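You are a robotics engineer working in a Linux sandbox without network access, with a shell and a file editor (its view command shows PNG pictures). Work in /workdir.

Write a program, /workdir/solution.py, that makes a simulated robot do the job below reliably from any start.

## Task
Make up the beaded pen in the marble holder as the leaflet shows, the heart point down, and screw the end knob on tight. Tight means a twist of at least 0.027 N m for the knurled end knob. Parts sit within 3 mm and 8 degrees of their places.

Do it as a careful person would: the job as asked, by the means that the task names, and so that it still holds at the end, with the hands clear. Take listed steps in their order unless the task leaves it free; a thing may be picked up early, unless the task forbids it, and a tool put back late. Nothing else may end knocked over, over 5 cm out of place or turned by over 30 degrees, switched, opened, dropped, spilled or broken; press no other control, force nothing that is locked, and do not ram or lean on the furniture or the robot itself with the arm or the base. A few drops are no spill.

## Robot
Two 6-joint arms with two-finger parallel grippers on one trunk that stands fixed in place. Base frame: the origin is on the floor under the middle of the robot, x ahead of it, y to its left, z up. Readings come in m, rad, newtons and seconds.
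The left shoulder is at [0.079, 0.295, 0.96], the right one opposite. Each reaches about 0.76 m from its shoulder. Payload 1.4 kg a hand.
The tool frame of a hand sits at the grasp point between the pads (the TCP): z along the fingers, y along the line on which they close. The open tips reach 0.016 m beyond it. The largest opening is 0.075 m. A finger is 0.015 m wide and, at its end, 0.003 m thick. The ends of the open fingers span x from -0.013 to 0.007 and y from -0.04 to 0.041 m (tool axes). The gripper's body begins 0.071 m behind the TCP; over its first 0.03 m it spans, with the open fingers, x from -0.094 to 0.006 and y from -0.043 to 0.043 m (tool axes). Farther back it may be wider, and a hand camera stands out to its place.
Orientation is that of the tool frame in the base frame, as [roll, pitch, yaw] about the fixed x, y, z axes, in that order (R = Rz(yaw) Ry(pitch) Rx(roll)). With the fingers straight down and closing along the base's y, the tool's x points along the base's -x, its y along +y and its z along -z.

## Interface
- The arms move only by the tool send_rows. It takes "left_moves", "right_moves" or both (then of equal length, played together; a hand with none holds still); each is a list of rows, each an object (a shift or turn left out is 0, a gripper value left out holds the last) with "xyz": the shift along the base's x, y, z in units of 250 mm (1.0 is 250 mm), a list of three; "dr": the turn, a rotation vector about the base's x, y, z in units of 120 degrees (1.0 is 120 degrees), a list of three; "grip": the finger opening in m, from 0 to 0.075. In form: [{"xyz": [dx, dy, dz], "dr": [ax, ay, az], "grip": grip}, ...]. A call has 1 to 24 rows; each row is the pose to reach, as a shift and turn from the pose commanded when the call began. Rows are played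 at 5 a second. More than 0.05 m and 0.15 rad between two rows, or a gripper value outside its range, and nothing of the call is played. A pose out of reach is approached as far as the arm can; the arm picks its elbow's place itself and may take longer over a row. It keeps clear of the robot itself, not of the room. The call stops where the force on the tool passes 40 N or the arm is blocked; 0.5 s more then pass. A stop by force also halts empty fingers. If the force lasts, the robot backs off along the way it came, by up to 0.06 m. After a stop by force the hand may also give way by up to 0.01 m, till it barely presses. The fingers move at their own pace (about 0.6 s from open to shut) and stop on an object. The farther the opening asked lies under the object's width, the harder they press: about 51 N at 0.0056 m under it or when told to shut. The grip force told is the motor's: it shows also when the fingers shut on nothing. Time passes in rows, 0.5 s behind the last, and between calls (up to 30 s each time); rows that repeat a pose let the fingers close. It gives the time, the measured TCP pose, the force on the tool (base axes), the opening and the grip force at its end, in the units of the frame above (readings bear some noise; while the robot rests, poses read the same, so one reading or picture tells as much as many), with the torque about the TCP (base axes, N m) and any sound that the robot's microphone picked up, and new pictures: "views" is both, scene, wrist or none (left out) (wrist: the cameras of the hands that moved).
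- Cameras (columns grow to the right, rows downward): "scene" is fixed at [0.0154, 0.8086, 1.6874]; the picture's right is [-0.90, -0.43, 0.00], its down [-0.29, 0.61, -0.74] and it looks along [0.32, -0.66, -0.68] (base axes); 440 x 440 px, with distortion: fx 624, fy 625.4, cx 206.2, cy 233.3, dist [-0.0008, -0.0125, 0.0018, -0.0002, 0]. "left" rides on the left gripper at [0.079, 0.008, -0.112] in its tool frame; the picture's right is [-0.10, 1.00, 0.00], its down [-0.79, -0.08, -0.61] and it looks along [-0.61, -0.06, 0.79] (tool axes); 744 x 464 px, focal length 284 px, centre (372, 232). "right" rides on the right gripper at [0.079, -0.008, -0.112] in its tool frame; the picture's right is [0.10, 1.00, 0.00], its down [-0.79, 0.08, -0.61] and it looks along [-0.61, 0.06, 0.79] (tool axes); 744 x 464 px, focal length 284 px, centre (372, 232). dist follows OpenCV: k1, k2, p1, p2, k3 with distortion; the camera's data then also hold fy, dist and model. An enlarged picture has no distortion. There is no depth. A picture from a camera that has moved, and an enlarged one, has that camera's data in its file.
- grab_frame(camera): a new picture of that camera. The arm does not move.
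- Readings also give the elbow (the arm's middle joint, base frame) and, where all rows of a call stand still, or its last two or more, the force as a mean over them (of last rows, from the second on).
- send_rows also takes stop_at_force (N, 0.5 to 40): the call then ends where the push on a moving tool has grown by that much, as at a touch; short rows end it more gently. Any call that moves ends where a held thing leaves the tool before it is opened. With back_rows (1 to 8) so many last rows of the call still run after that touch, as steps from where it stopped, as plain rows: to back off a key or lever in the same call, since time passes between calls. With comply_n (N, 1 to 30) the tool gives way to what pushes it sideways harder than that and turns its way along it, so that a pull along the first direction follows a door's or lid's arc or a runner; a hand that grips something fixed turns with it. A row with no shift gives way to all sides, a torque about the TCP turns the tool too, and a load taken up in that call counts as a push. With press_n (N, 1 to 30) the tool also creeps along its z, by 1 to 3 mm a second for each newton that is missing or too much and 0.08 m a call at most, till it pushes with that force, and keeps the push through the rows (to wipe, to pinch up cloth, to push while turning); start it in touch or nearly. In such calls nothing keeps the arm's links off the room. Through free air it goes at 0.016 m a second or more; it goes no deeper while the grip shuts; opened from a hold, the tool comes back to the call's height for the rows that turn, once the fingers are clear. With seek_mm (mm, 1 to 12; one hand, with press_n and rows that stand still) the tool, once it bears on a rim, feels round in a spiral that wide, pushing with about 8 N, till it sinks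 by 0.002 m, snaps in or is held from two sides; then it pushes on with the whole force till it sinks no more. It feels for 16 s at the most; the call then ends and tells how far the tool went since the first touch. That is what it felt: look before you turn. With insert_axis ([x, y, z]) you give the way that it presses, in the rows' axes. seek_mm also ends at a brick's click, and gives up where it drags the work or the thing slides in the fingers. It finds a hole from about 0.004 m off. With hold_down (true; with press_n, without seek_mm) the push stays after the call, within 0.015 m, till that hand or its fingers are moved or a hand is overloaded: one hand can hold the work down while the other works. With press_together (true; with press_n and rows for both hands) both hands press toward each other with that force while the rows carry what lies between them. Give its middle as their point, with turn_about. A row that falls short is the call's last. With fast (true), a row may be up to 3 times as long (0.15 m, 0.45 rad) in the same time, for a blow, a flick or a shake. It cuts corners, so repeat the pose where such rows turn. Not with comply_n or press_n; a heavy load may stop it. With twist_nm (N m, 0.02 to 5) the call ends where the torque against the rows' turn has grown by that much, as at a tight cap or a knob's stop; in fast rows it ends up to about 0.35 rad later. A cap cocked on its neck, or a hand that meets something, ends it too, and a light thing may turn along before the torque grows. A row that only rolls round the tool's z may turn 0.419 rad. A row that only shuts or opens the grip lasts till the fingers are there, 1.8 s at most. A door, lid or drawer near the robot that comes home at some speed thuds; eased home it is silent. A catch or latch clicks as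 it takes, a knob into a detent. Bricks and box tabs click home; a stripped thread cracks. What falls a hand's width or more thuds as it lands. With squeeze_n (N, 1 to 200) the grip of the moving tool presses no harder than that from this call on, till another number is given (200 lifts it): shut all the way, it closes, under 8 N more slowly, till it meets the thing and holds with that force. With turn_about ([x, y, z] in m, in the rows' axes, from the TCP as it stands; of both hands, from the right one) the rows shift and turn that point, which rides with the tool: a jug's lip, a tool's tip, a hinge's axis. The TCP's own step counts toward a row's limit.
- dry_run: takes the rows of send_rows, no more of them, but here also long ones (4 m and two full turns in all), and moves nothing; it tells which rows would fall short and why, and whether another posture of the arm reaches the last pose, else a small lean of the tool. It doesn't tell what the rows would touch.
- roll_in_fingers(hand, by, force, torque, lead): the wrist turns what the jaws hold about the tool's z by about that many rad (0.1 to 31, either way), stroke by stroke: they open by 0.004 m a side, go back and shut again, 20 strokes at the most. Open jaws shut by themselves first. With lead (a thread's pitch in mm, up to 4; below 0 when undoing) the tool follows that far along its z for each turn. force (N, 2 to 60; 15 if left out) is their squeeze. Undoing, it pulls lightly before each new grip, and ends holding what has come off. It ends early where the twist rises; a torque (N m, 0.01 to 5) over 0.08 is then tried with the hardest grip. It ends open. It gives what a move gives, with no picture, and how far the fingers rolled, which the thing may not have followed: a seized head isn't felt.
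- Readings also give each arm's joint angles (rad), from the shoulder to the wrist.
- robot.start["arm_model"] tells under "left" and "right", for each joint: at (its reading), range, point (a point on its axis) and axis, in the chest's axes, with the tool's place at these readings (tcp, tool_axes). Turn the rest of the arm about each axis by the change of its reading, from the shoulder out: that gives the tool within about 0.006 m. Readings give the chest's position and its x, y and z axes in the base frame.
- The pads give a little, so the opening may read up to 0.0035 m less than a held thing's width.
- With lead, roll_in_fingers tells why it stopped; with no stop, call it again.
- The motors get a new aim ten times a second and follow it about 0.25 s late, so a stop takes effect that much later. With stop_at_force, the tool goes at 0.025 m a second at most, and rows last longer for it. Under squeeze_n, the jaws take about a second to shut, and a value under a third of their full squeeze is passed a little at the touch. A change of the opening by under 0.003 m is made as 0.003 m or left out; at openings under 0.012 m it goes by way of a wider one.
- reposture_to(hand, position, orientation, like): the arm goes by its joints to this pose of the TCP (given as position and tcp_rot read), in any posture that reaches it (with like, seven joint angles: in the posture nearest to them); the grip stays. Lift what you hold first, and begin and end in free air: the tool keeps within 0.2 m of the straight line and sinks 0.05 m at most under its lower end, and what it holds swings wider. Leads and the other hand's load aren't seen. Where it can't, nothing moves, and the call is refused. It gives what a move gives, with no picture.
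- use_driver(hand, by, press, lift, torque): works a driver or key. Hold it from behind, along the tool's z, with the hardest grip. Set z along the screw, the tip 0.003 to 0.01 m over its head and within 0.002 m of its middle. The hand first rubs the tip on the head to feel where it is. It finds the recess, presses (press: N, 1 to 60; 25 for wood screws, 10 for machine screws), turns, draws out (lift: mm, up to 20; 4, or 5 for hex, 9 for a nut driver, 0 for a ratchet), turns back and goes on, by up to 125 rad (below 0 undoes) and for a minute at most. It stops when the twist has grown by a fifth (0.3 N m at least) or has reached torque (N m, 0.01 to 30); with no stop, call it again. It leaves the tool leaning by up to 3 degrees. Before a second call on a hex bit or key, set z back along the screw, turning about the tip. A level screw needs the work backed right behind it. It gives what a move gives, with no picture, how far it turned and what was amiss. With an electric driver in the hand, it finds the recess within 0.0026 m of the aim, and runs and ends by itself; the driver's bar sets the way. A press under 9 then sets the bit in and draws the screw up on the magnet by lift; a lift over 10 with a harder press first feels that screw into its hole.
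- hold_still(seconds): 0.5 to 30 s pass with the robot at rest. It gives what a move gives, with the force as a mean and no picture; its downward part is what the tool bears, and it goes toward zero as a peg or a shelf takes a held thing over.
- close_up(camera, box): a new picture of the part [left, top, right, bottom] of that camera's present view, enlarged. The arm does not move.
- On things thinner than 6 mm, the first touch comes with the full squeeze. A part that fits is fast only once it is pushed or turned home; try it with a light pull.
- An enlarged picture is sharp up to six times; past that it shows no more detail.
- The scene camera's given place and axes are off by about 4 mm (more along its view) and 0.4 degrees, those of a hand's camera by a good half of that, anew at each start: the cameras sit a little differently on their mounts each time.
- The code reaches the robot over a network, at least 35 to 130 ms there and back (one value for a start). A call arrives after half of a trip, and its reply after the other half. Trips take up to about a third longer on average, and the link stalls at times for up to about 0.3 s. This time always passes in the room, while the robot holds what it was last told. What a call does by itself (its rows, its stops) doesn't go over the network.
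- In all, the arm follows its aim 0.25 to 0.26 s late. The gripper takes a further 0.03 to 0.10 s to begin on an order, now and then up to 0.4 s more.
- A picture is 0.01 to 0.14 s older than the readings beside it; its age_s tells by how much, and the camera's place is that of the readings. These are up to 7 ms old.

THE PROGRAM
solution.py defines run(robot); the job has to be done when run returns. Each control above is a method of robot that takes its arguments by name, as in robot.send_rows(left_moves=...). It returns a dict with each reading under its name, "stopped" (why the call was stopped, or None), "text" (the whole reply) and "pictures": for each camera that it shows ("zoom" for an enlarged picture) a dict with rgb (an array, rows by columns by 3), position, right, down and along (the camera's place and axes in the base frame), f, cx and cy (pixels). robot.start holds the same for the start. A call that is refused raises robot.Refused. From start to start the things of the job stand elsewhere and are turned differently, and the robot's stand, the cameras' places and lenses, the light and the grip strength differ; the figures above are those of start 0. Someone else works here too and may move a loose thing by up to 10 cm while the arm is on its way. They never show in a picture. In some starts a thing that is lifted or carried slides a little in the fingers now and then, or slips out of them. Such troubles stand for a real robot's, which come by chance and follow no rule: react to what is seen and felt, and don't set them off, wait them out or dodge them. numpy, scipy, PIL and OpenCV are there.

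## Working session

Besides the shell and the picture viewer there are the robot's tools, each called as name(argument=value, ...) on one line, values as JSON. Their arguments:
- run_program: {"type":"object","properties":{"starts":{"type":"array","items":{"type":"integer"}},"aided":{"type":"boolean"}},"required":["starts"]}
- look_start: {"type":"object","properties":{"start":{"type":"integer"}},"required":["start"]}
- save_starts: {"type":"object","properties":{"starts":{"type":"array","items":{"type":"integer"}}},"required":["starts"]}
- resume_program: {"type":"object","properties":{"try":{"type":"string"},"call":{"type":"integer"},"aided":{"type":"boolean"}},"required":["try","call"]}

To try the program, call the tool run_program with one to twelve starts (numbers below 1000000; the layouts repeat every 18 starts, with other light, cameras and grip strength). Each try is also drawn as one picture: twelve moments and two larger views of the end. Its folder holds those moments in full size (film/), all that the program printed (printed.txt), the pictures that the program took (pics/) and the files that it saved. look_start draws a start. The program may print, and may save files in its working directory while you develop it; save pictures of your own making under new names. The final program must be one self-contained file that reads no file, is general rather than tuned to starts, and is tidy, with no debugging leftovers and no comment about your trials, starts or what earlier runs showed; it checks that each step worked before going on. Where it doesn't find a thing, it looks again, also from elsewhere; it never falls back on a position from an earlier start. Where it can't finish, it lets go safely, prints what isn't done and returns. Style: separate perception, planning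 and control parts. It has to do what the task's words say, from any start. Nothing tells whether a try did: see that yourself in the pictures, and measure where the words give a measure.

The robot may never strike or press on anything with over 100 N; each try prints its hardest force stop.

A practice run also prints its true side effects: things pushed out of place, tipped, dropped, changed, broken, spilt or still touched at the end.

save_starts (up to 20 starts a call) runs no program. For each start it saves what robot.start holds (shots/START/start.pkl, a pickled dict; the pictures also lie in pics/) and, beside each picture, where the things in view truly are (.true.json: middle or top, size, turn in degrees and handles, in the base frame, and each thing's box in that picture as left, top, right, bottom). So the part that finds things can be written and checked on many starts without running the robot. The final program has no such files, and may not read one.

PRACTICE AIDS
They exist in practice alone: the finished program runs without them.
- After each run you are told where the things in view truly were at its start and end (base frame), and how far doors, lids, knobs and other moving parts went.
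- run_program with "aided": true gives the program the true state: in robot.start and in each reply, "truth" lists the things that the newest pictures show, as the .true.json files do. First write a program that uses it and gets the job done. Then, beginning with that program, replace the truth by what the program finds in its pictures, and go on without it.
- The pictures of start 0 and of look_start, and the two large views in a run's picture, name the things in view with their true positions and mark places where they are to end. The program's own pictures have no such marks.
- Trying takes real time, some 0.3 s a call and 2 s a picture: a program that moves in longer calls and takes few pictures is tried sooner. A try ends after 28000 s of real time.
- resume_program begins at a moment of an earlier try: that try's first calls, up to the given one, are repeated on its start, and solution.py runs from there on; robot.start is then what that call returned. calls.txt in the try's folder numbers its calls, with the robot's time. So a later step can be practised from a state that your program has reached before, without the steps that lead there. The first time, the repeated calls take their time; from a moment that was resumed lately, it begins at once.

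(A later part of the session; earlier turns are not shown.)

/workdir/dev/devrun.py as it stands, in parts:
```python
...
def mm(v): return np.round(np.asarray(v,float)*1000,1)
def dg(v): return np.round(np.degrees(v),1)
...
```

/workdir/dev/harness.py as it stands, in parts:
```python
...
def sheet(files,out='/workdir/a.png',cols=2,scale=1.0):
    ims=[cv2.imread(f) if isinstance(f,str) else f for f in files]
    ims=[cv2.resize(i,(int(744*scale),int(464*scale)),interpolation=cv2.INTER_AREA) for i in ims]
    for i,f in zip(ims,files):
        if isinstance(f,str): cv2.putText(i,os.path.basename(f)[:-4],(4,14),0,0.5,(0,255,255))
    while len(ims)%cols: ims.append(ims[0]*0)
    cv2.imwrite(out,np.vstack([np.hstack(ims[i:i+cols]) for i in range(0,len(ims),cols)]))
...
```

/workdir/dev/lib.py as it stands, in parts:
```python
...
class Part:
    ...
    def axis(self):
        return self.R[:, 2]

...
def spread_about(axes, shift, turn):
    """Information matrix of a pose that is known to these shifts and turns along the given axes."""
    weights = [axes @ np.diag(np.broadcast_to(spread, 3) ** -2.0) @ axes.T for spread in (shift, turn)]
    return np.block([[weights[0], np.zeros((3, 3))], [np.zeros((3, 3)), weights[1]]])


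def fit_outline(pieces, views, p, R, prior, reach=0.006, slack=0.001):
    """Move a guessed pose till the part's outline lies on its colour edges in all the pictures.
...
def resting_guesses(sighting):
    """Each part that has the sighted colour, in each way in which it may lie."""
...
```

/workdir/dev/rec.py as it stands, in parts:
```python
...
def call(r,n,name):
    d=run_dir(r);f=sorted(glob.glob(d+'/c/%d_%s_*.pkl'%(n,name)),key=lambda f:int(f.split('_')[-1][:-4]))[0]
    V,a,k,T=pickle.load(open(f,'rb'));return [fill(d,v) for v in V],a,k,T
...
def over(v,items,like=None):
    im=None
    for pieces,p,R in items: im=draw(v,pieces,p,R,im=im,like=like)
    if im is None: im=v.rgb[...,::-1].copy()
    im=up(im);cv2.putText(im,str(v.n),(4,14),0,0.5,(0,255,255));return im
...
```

```bash
cd /workdir; cut -c1-200 runs/031*/log.txt
```

```text
[127]  shut 3 12.2 at [ 426.3 -107.4 790.3]
[128] [('left_grip_width', 0.0122), ('left_gripper_force', 7.4), ('right_grip_width', 0.0751), ('right_gripper_force', 0)]
[128] ---- step 1 real 2s cpu 0s
[132]  watcher dist 292.1 elev 12.9 az diff 105.9 worker yaw -24.8
[134]  load [133, 134] off [ 0.4 0.2 12.7] purple bead [589.7 74.5 934.6] ax[-0.3 -0.1] yaw20 T-off [-3.3 -2.5 -9.4] yaw -105 tilt 6 [0.96, 0] [ 0.1 -0.  0.  0. ]
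[134]  pen [133, 134] pen barrel [590.5 72.8 818.6] ax[-0.3 0.2] yaw0 T-off [-10.5 -0.2 -8.4] yaw -51 tilt 1 [0.64, 0.97]
[134]  => across, along [ 1.3 30. ]
[134]  landing miss 4.3 wrist [-18.2 -2.3]
[137]  load [136, 137] off [ 0.5 0.3 12.5] purple bead [590.8 72.2 914.5] ax[-1.1 0.7] yaw19 T-off [-3.2 -1.8 -9.5] yaw -106 tilt 6 [0.97, 0] [ 0. -0. 0. 0.]
[137]  pen [136, 137] pen barrel [590.8 73.5 818.2] ax[-0.4 0.2] yaw0 T-off [-10.2  0.5 -8.8] yaw -51 tilt 1 [0.7, 0.98]
[137]  => across, along [ 1.8 10.3]
[137]  landing miss 2.3 wrist [-5.7 10.2]
[138]  trimmed, left [-0.4 0.5] others [ 1.5 -1.1 6.5 -4.9 11.5 -0.5]
[140]  load [139, 140] off [ 0.7 0.3 12.2] purple bead [591.  73.7 913.4] ax[-1.3 0.3] yaw20 T-off [-4. -2.3 -9.6] yaw -105 tilt 6 [0.97, 0] [-0. 0. 0. 0.]
[140]  pen [139, 140] pen barrel [590.5 72.9 818.3] ax[-0.4 0.2] yaw0 T-off [-10.5 -0.1 -8.7] yaw -51 tilt 1 [0.66, 1]
[140]  => across, along [1.3 9.1]
[140]  landing miss 1.6 wrist [-7.2 -0.8]
[141]  trimmed, left [-2.7 -3.1] others [ 0.9 -0.5 -4.1 -4.5 2.3 0.4]
[143]  load [142, 143] off [ 0.8 0.3 12.1] purple bead [592.7 73. 915.7] ax[-1.8 0.4] yaw20 T-off [-4.3 -2. -9.3] yaw -105 tilt 6 [0.97, 0] [ 0. -0. 0. 0.]
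[143]  pen [142, 143] pen barrel [590.7 72.9 818.4] ax[-0.4 0.2] yaw0 T-off [-10.3 -0.1 -8.6] yaw -51 tilt 1 [0.68, 0.99]
[143]  => across, along [ 2.9 11.3]
[143]  landing miss 0.2 wrist [-0.2 -0.9]
[144]  dip 16.3 went 12.1 [ 0. 24.  0.9 -6.6 -0.6 -0.5]
[146]  load [145, 146] off [ 0.7 0.2 11.7] purple bead [592.5 72.9 903.8] ax[-0.9 -0. ] yaw20 T-off [-4.5 -2.1 -9.2] yaw -94 tilt 8 [0.94, 0] [-0. 0. 0. 0.]
[146]  pen [145, 146] pen barrel [590.9 72.9 820.1] ax[-0.4 0.1] yaw0 T-off [-10.1 -0.1 -6.9] yaw -51 tilt 1 [0.83, 0.85]
[146]  => across, along [ 2.3 -2.4]
[147]  dip -12.4 went -12.2 [ 0.3 -22.9 -2.6  6.7 -0.1  0.3]
[149]  load [148, 149] off [ 0.9 0.2 11.6] purple bead [592.6 72.7 916.1] ax[-1.9 0.4] yaw20 T-off [-4.4 -2.3 -8.9] yaw -95 tilt 9 [0.96, 0] [ 0. -0. 0. 0.]
[149]  pen [148, 149] pen barrel [590.6 73. 818.5] ax[-0.6 0.2] yaw0 T-off [-9.4 -0. -8.5] yaw -51 tilt 2 [0.71, 0.99]
[149]  => across, along [ 3.3 11.6]
[149]  landing miss 0.4 wrist [1.9 0.4]
[152]  load [151, 152] off [ 0.9 0.2 11.5] purple bead [589.5 73.3 914.8] ax[-1.6 0.6] yaw20 T-off [-4.5 -1.7 -9.2] yaw -94 tilt 9 [0.93, 0] [-0. -0. 0. 0.]
[152]  pen [151, 152] pen barrel [590.8 73.1 818.6] ax[-0.7 0.3] yaw0 T-off [-9.2 0.1 -8.4] yaw -51 tilt 2 [0.8, 0.99]
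[152]  => across, along [ 0.3 10.2]
[152]  landing miss 2.7 wrist [-11.5  5. ]
[153]  trimmed, left [-4.4 2.2] others [-0.3 0.3 -7. -6.6 4.6 0.3]
[155]  load [154, 155] off [ 1.  0.2 11.3] purple bead [592.6 72.7 918.3] ax[-2.4 0.8] yaw20 T-off [-5.4 -1.3 -8.7] yaw -94 tilt 10 [0.96, 0] [0. 0. 0. 0.]
[155]  pen [154, 155] pen barrel [590.8 72.7 818.9] ax[-0.8 0.3] yaw0 T-off [-9.2 -0.3 -8.1] yaw -51 tilt 2 [0.79, 0.96]
[155]  => across, along [ 3.3 13.4]
[155]  landing miss 0.2 wrist [ 1.1 -0.3]
[156]  dip 18.4 went 19.4 [ 0.2 34.2 4. -2.1 -0.2 -0.1]
[158]  load [157, 158] off [ 1.  0.2 11.2] purple bead [590.4 73.6 898.7] ax[-0.5 0. ] yaw20 T-off [-5.6 -1.4 -9.3] yaw -94 tilt 8 [0.94, 0] [-0. -0. 0. 0.]
[158]  pen [157, 158] pen barrel [590.3 73.4 819.4] ax[-1.5 1. ] yaw0 T-off [-9.7 -0.6 -7.6] yaw -51 tilt 2 [0.89, 0.83]
[158]  => across, along [ 2.3 -6.7]
[159]  dip -16.7 went -16.4 [ -0. -26.4 -7.5  1.4  0.1  0.5]
[161]  load [160, 161] off [ 1.1 0.2 11.1] purple bead [593.1 72.4 915.4] ax[-2.2 0.8] yaw20 T-off [-4.9 -2.6 -8.6] yaw -94 tilt 9 [0.93, 0] [-0. -0. 0. 0.]
[161]  pen [160, 161] pen barrel [590.1 73.1 818.9] ax[-1.5 1. ] yaw0 T-off [-9.9 -0.9 -8.1] yaw -51 tilt 3 [0.75, 0.99]
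[161]  => across, along [ 6. 10.4]
[161]  landing miss 3.1 wrist [13.5 3.3]
[164]  load [163, 164] off [ 1.2 0.2 11. ] purple bead [587.9 74. 912.3] ax[-2.3 1.1] yaw20 T-off [-5.1 -1. -8.7] yaw -94 tilt 10 [0.9, 0] [ 0. -0. 0. 0.]
[164]  pen [163, 164] pen barrel [590.3 73.4 818.8] ax[-1.5 1.1] yaw0 T-off [-9.7 -0.6 -8.2] yaw -51 tilt 3 [0.87, 0.98]
[164]  => across, along [1.2 7.5]
[164]  landing miss 2.6 wrist [-9.  9.1]
[165]  trimmed, left [-2.2 7. ] others [-3.9 -2.1 -3. -6.3 4. -3.6]
[167]  load [166, 167] off [ 1.2 0.2 11. ] purple bead [591.1 75.6 915.3] ax[-3.  1.1] yaw20 T-off [-5.9 -1.4 -8.7] yaw -94 tilt 10 [0.93, 0] [ 0. -0. 0. 0.]
[167]  pen [166, 167] pen barrel [590.3 73.5 818.4] ax[-1.4 1.2] yaw0 T-off [-9.7 -0.5 -8.6] yaw -51 tilt 3 [0.72, 0.98]
[167]  => across, along [ 3.5 10.9]
[167]  landing miss 0.9 wrist [ 0.7 -4.8]
[168]  trimmed, left [-2.1 2.1] others [ 0.4 -1.  0.2 2.7 -6.9 0.6]
[170]  load [169, 170] off [ 1.3 0.2 10.9] purple bead [590.  74.8 915.5] ax[-2.8 1.4] yaw20 T-off [-6. -1.2 -8.5] yaw -95 tilt 10 [0.96, 0] [ 0. -0. 0. 0.]
[170]  pen [169, 170] pen barrel [590.5 73.2 818.8] ax[-1.5 1.2] yaw0 T-off [-9.5 -0.8 -8.2] yaw -51 tilt 3 [0.82, 0.96]
[170]  => across, along [ 2.3 10.7]
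[170]  landing miss 0.7 wrist [-3.1 1. ]
[171]  trimmed, left [-1.3 3.5] others [ 0.7 0.4 -1.9 -1.9 -2.5 -0.2]
[173]  load [172, 173] off [ 1.3 0.2 10.9] purple bead [590.6 74.1 916.4] ax[-2.9 1.6] yaw20 T-off [-5.4 -0.9 -8.6] yaw -95 tilt 10 [0.96, 0] [ 0. -0. 0. 0.]
[173]  pen [172, 173] pen barrel [590.5 73.2 818.6] ax[-1.5 1.2] yaw0 T-off [-9.5 -0.8 -8.4] yaw -51 tilt 3 [0.79, 0.94]
[173]  => across, along [ 3.1 11.8]
[173]  landing miss 0.6 wrist [-0.  3.5]
[174]  dip 16.8 went 14.4 [ -1.6 32.8 -10.3  6.7 -1.7 -0.8]
[176]  load [175, 176] off [ 1.3 0.2 10.9] purple bead [590.3 74.5 901.9] ax[-1.5 0.9] yaw20 T-off [-5.7 -1.5 -9.1] yaw -94 tilt 9 [0.91, 0] [-0. -0. 0. 0.]
[176]  pen [175, 176] pen barrel [590.7 73.5 818.6] ax[-1.5 1.2] yaw0 T-off [-9.3 -0.5 -8.4] yaw -51 tilt 3 [0.86, 0.94]
[176]  => across, along [ 1.9 -2.7]
[177]  dip -12.7 went -10.6 [ -0.2 -19.2 -1.9 -1.6  2.2  0.2]
[179]  load [178, 179] off [ 1.3 0.2 10.8] purple bead [591.7 74. 912.6] ax[-2.5 1.4] yaw20 T-off [-5.3 -1. -8.4] yaw -95 tilt 10 [0.9, 0] [-0. -0. 0. 0.]
[179]  pen [178, 179] pen barrel [590.7 73.2 818.6] ax[-1.3 1.3] yaw0 T-off [-9.3 -0.8 -8.4] yaw -51 tilt 2 [0.84, 0.98]
[179]  => across, along [3.5 7.9]
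[179]  landing miss 1.0 wrist [3.9 3. ]
[182]  load [181, 182] off [ 1.3 0.2 10.8] purple bead [590.7 75. 915.6] ax[-2.5 1.8] yaw20 T-off [-5.3 -2. -8.4] yaw -94 tilt 11 [0.93, 0] [ 0. -0. 0. 0.]
[182]  pen [181, 182] pen barrel [590.7 73. 818.7] ax[-1.3 1.3] yaw0 T-off [-9.3 -1. -8.3] yaw -51 tilt 2 [0.79, 0.95]
[182]  => across, along [ 2.4 10.9]
[182]  landing miss 0.7 wrist [-3.2 -0.6]
[183]  trimmed, left [-1.1 3.7] others [-1.2 -1.1 -2.7 -1.6 -2.4 1.7]
[185]  load [184, 185] off [ 1.4 0.2 10.8] purple bead [591.6 74.5 917.5] ax[-2.7 2.2] yaw20 T-off [-5.4 -1.5 -8.5] yaw -94 tilt 11 [0.96, 0] [-0. -0. 0. 0.]
[185]  pen [184, 185] pen barrel [590.7 73.1 818.7] ax[-1.3 1.3] yaw0 T-off [-9.3 -0.9 -8.3] yaw -51 tilt 2 [0.83, 0.99]
[185]  => across, along [ 3.4 12.8]
[185]  landing miss 0.2 wrist [1. 0.5]
[186]  dip 17.8 went 16.4 [-0.1 30.7 0.8 0.4 -0.2 0.5]
[188]  load [187, 188] off [ 1.3 0.2 10.7] purple bead [590.1 75.1 901. ] ax[-1.1 1.5] yaw20 T-off [-5.9 -1.9 -9. ] yaw -94 tilt 10 [0.91, 0] [-0. 0. 0. 0.]
[188]  pen [187, 188] pen barrel [590.9 73.4 818.8] ax[-1.4 1.6] yaw0 T-off [-9.1 -0.6 -8.2] yaw -51 tilt 2 [0.85, 0.92]
[188]  => across, along [ 1.2 -3.8]
[193]  pen [192, 193] pen barrel [590.9 74.3 819. ] ax[-1.  2.1] yaw0 T-off [-10.1  0.3 -8. ] yaw -51 tilt 2 [0.67, 0.54]
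[193]  height purple bead 16.2 expected 16.0 [0.92, 0.85]
```

```bash
cd /workdir; S=0.9 C=2 python3 dev/rec.py 31 137:load 158:load
```

```text
(no output)
```

View /workdir/a.png

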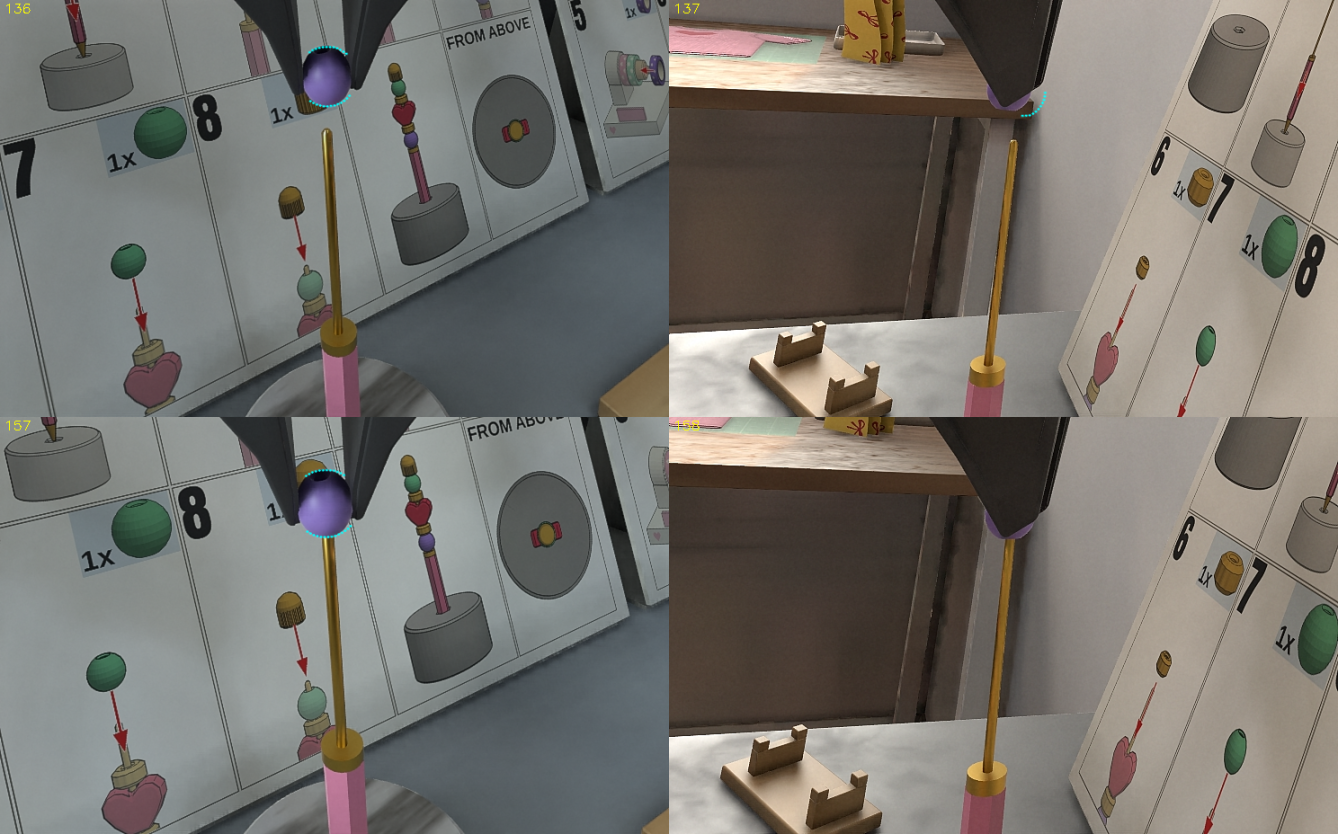

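```bash
cd /workdir/dev; cat > /tmp/i.py <<'E'
import sys;sys.path.insert(0,'/workdir/dev')
from rec import *
V,a,k,T=call('29.0',281,'identify');s=a[0];print(mm(s.p),T['knurled end knob'])
ims=[]
for guess,ys in resting_guesses(s):
    prior = spread_about(np.eye(3), 0.006, [0.015, 0.015, ys])
    fit = fit_outline(guess.kind.pieces, V, guess.p, guess.R, prior, reach=0.010, slack=0.0005)
    print(guess.kind.name,dg(guess.axis),mm(fit.p),round(fit.support,2),np.round(fit.supports,2).tolist())
    if guess.axis[2]>0.99: ims+=[over(v,[(guess.kind.pieces,fit.p,fit.R)],like='gold') for v in V]
sheet(ims,scale=0.6,cols=2)
E
python3 /tmp/i.py
```

```text
[428. 182. 745.] [{'name': 'knurled end knob', 'centre': [0.427, 0.181, 0.748], 'size': [0.014, 0.014, 0.016], 'yaw': -3.0, 'tilt': 0, 'foot_top_z': [0.74, 0.756]}]
gold spacer [ 0.   0.  57.3] [431.4 181.9 739.4] 0.84 [1.0, 0.68]
gold spacer [57.3  0.   0. ] [429.3 181.9 741.5] 0.5 [0.43, 0.56]
gold spacer [49.6 28.6  0. ] [429.2 181.5 741.7] 0.53 [0.37, 0.69]
gold spacer [28.6 49.6  0. ] [429.7 181.7 746.2] 0.55 [0.46, 0.64]
gold spacer [ 0.  57.3  0. ] [431.3 184.5 744.3] 0.43 [0.44, 0.42]
gold spacer [-28.6  49.6   0. ] [430.1 184.1 741.2] 0.44 [0.46, 0.42]
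gold spacer [-49.6  28.6   0. ] [432.7 181.9 744.4] 0.45 [0.45, 0.45]
end knob [ 0.   0.  57.3] [431.3 182.6 743.7] 0.8 [0.62, 0.99]
end knob [57.3  0.   0. ] [430.2 182.1 744.6] 0.75 [0.5, 0.99]
end knob [49.6 28.6  0. ] [430.2 182.1 744.6] 0.75 [0.5, 1.0]
end knob [28.6 49.6  0. ] [430.5 181.7 744.7] 0.52 [0.5, 0.54]
end knob [ 0.  57.3  0. ] [430.9 182.2 741.4] 0.43 [0.52, 0.34]
end knob [-28.6  49.6   0. ] [431.4 181.8 740.8] 0.47 [0.52, 0.42]
end knob [-49.6  28.6   0. ] [432.2 181.4 740.3] 0.46 [0.53, 0.39]
end knob [-57.3   0.    0. ] [432.4 182.4 740.2] 0.71 [0.51, 0.9]
end knob [-49.6 -28.6   0. ] [432.4 182.4 740.2] 0.71 [0.51, 0.91]
end knob [-28.6 -49.6   0. ] [432.2 182.8 739.9] 0.47 [0.49, 0.45]
end knob [ -0.  -57.3   0. ] [432.3 181.8 741.5] 0.42 [0.51, 0.32]
end knob [ 28.6 -49.6   0. ] [431.6 182.  739.8] 0.45 [0.51, 0.38]
end knob [ 49.6 -28.6   0. ] [430.2 183.  744.8] 0.48 [0.49, 0.48]
```

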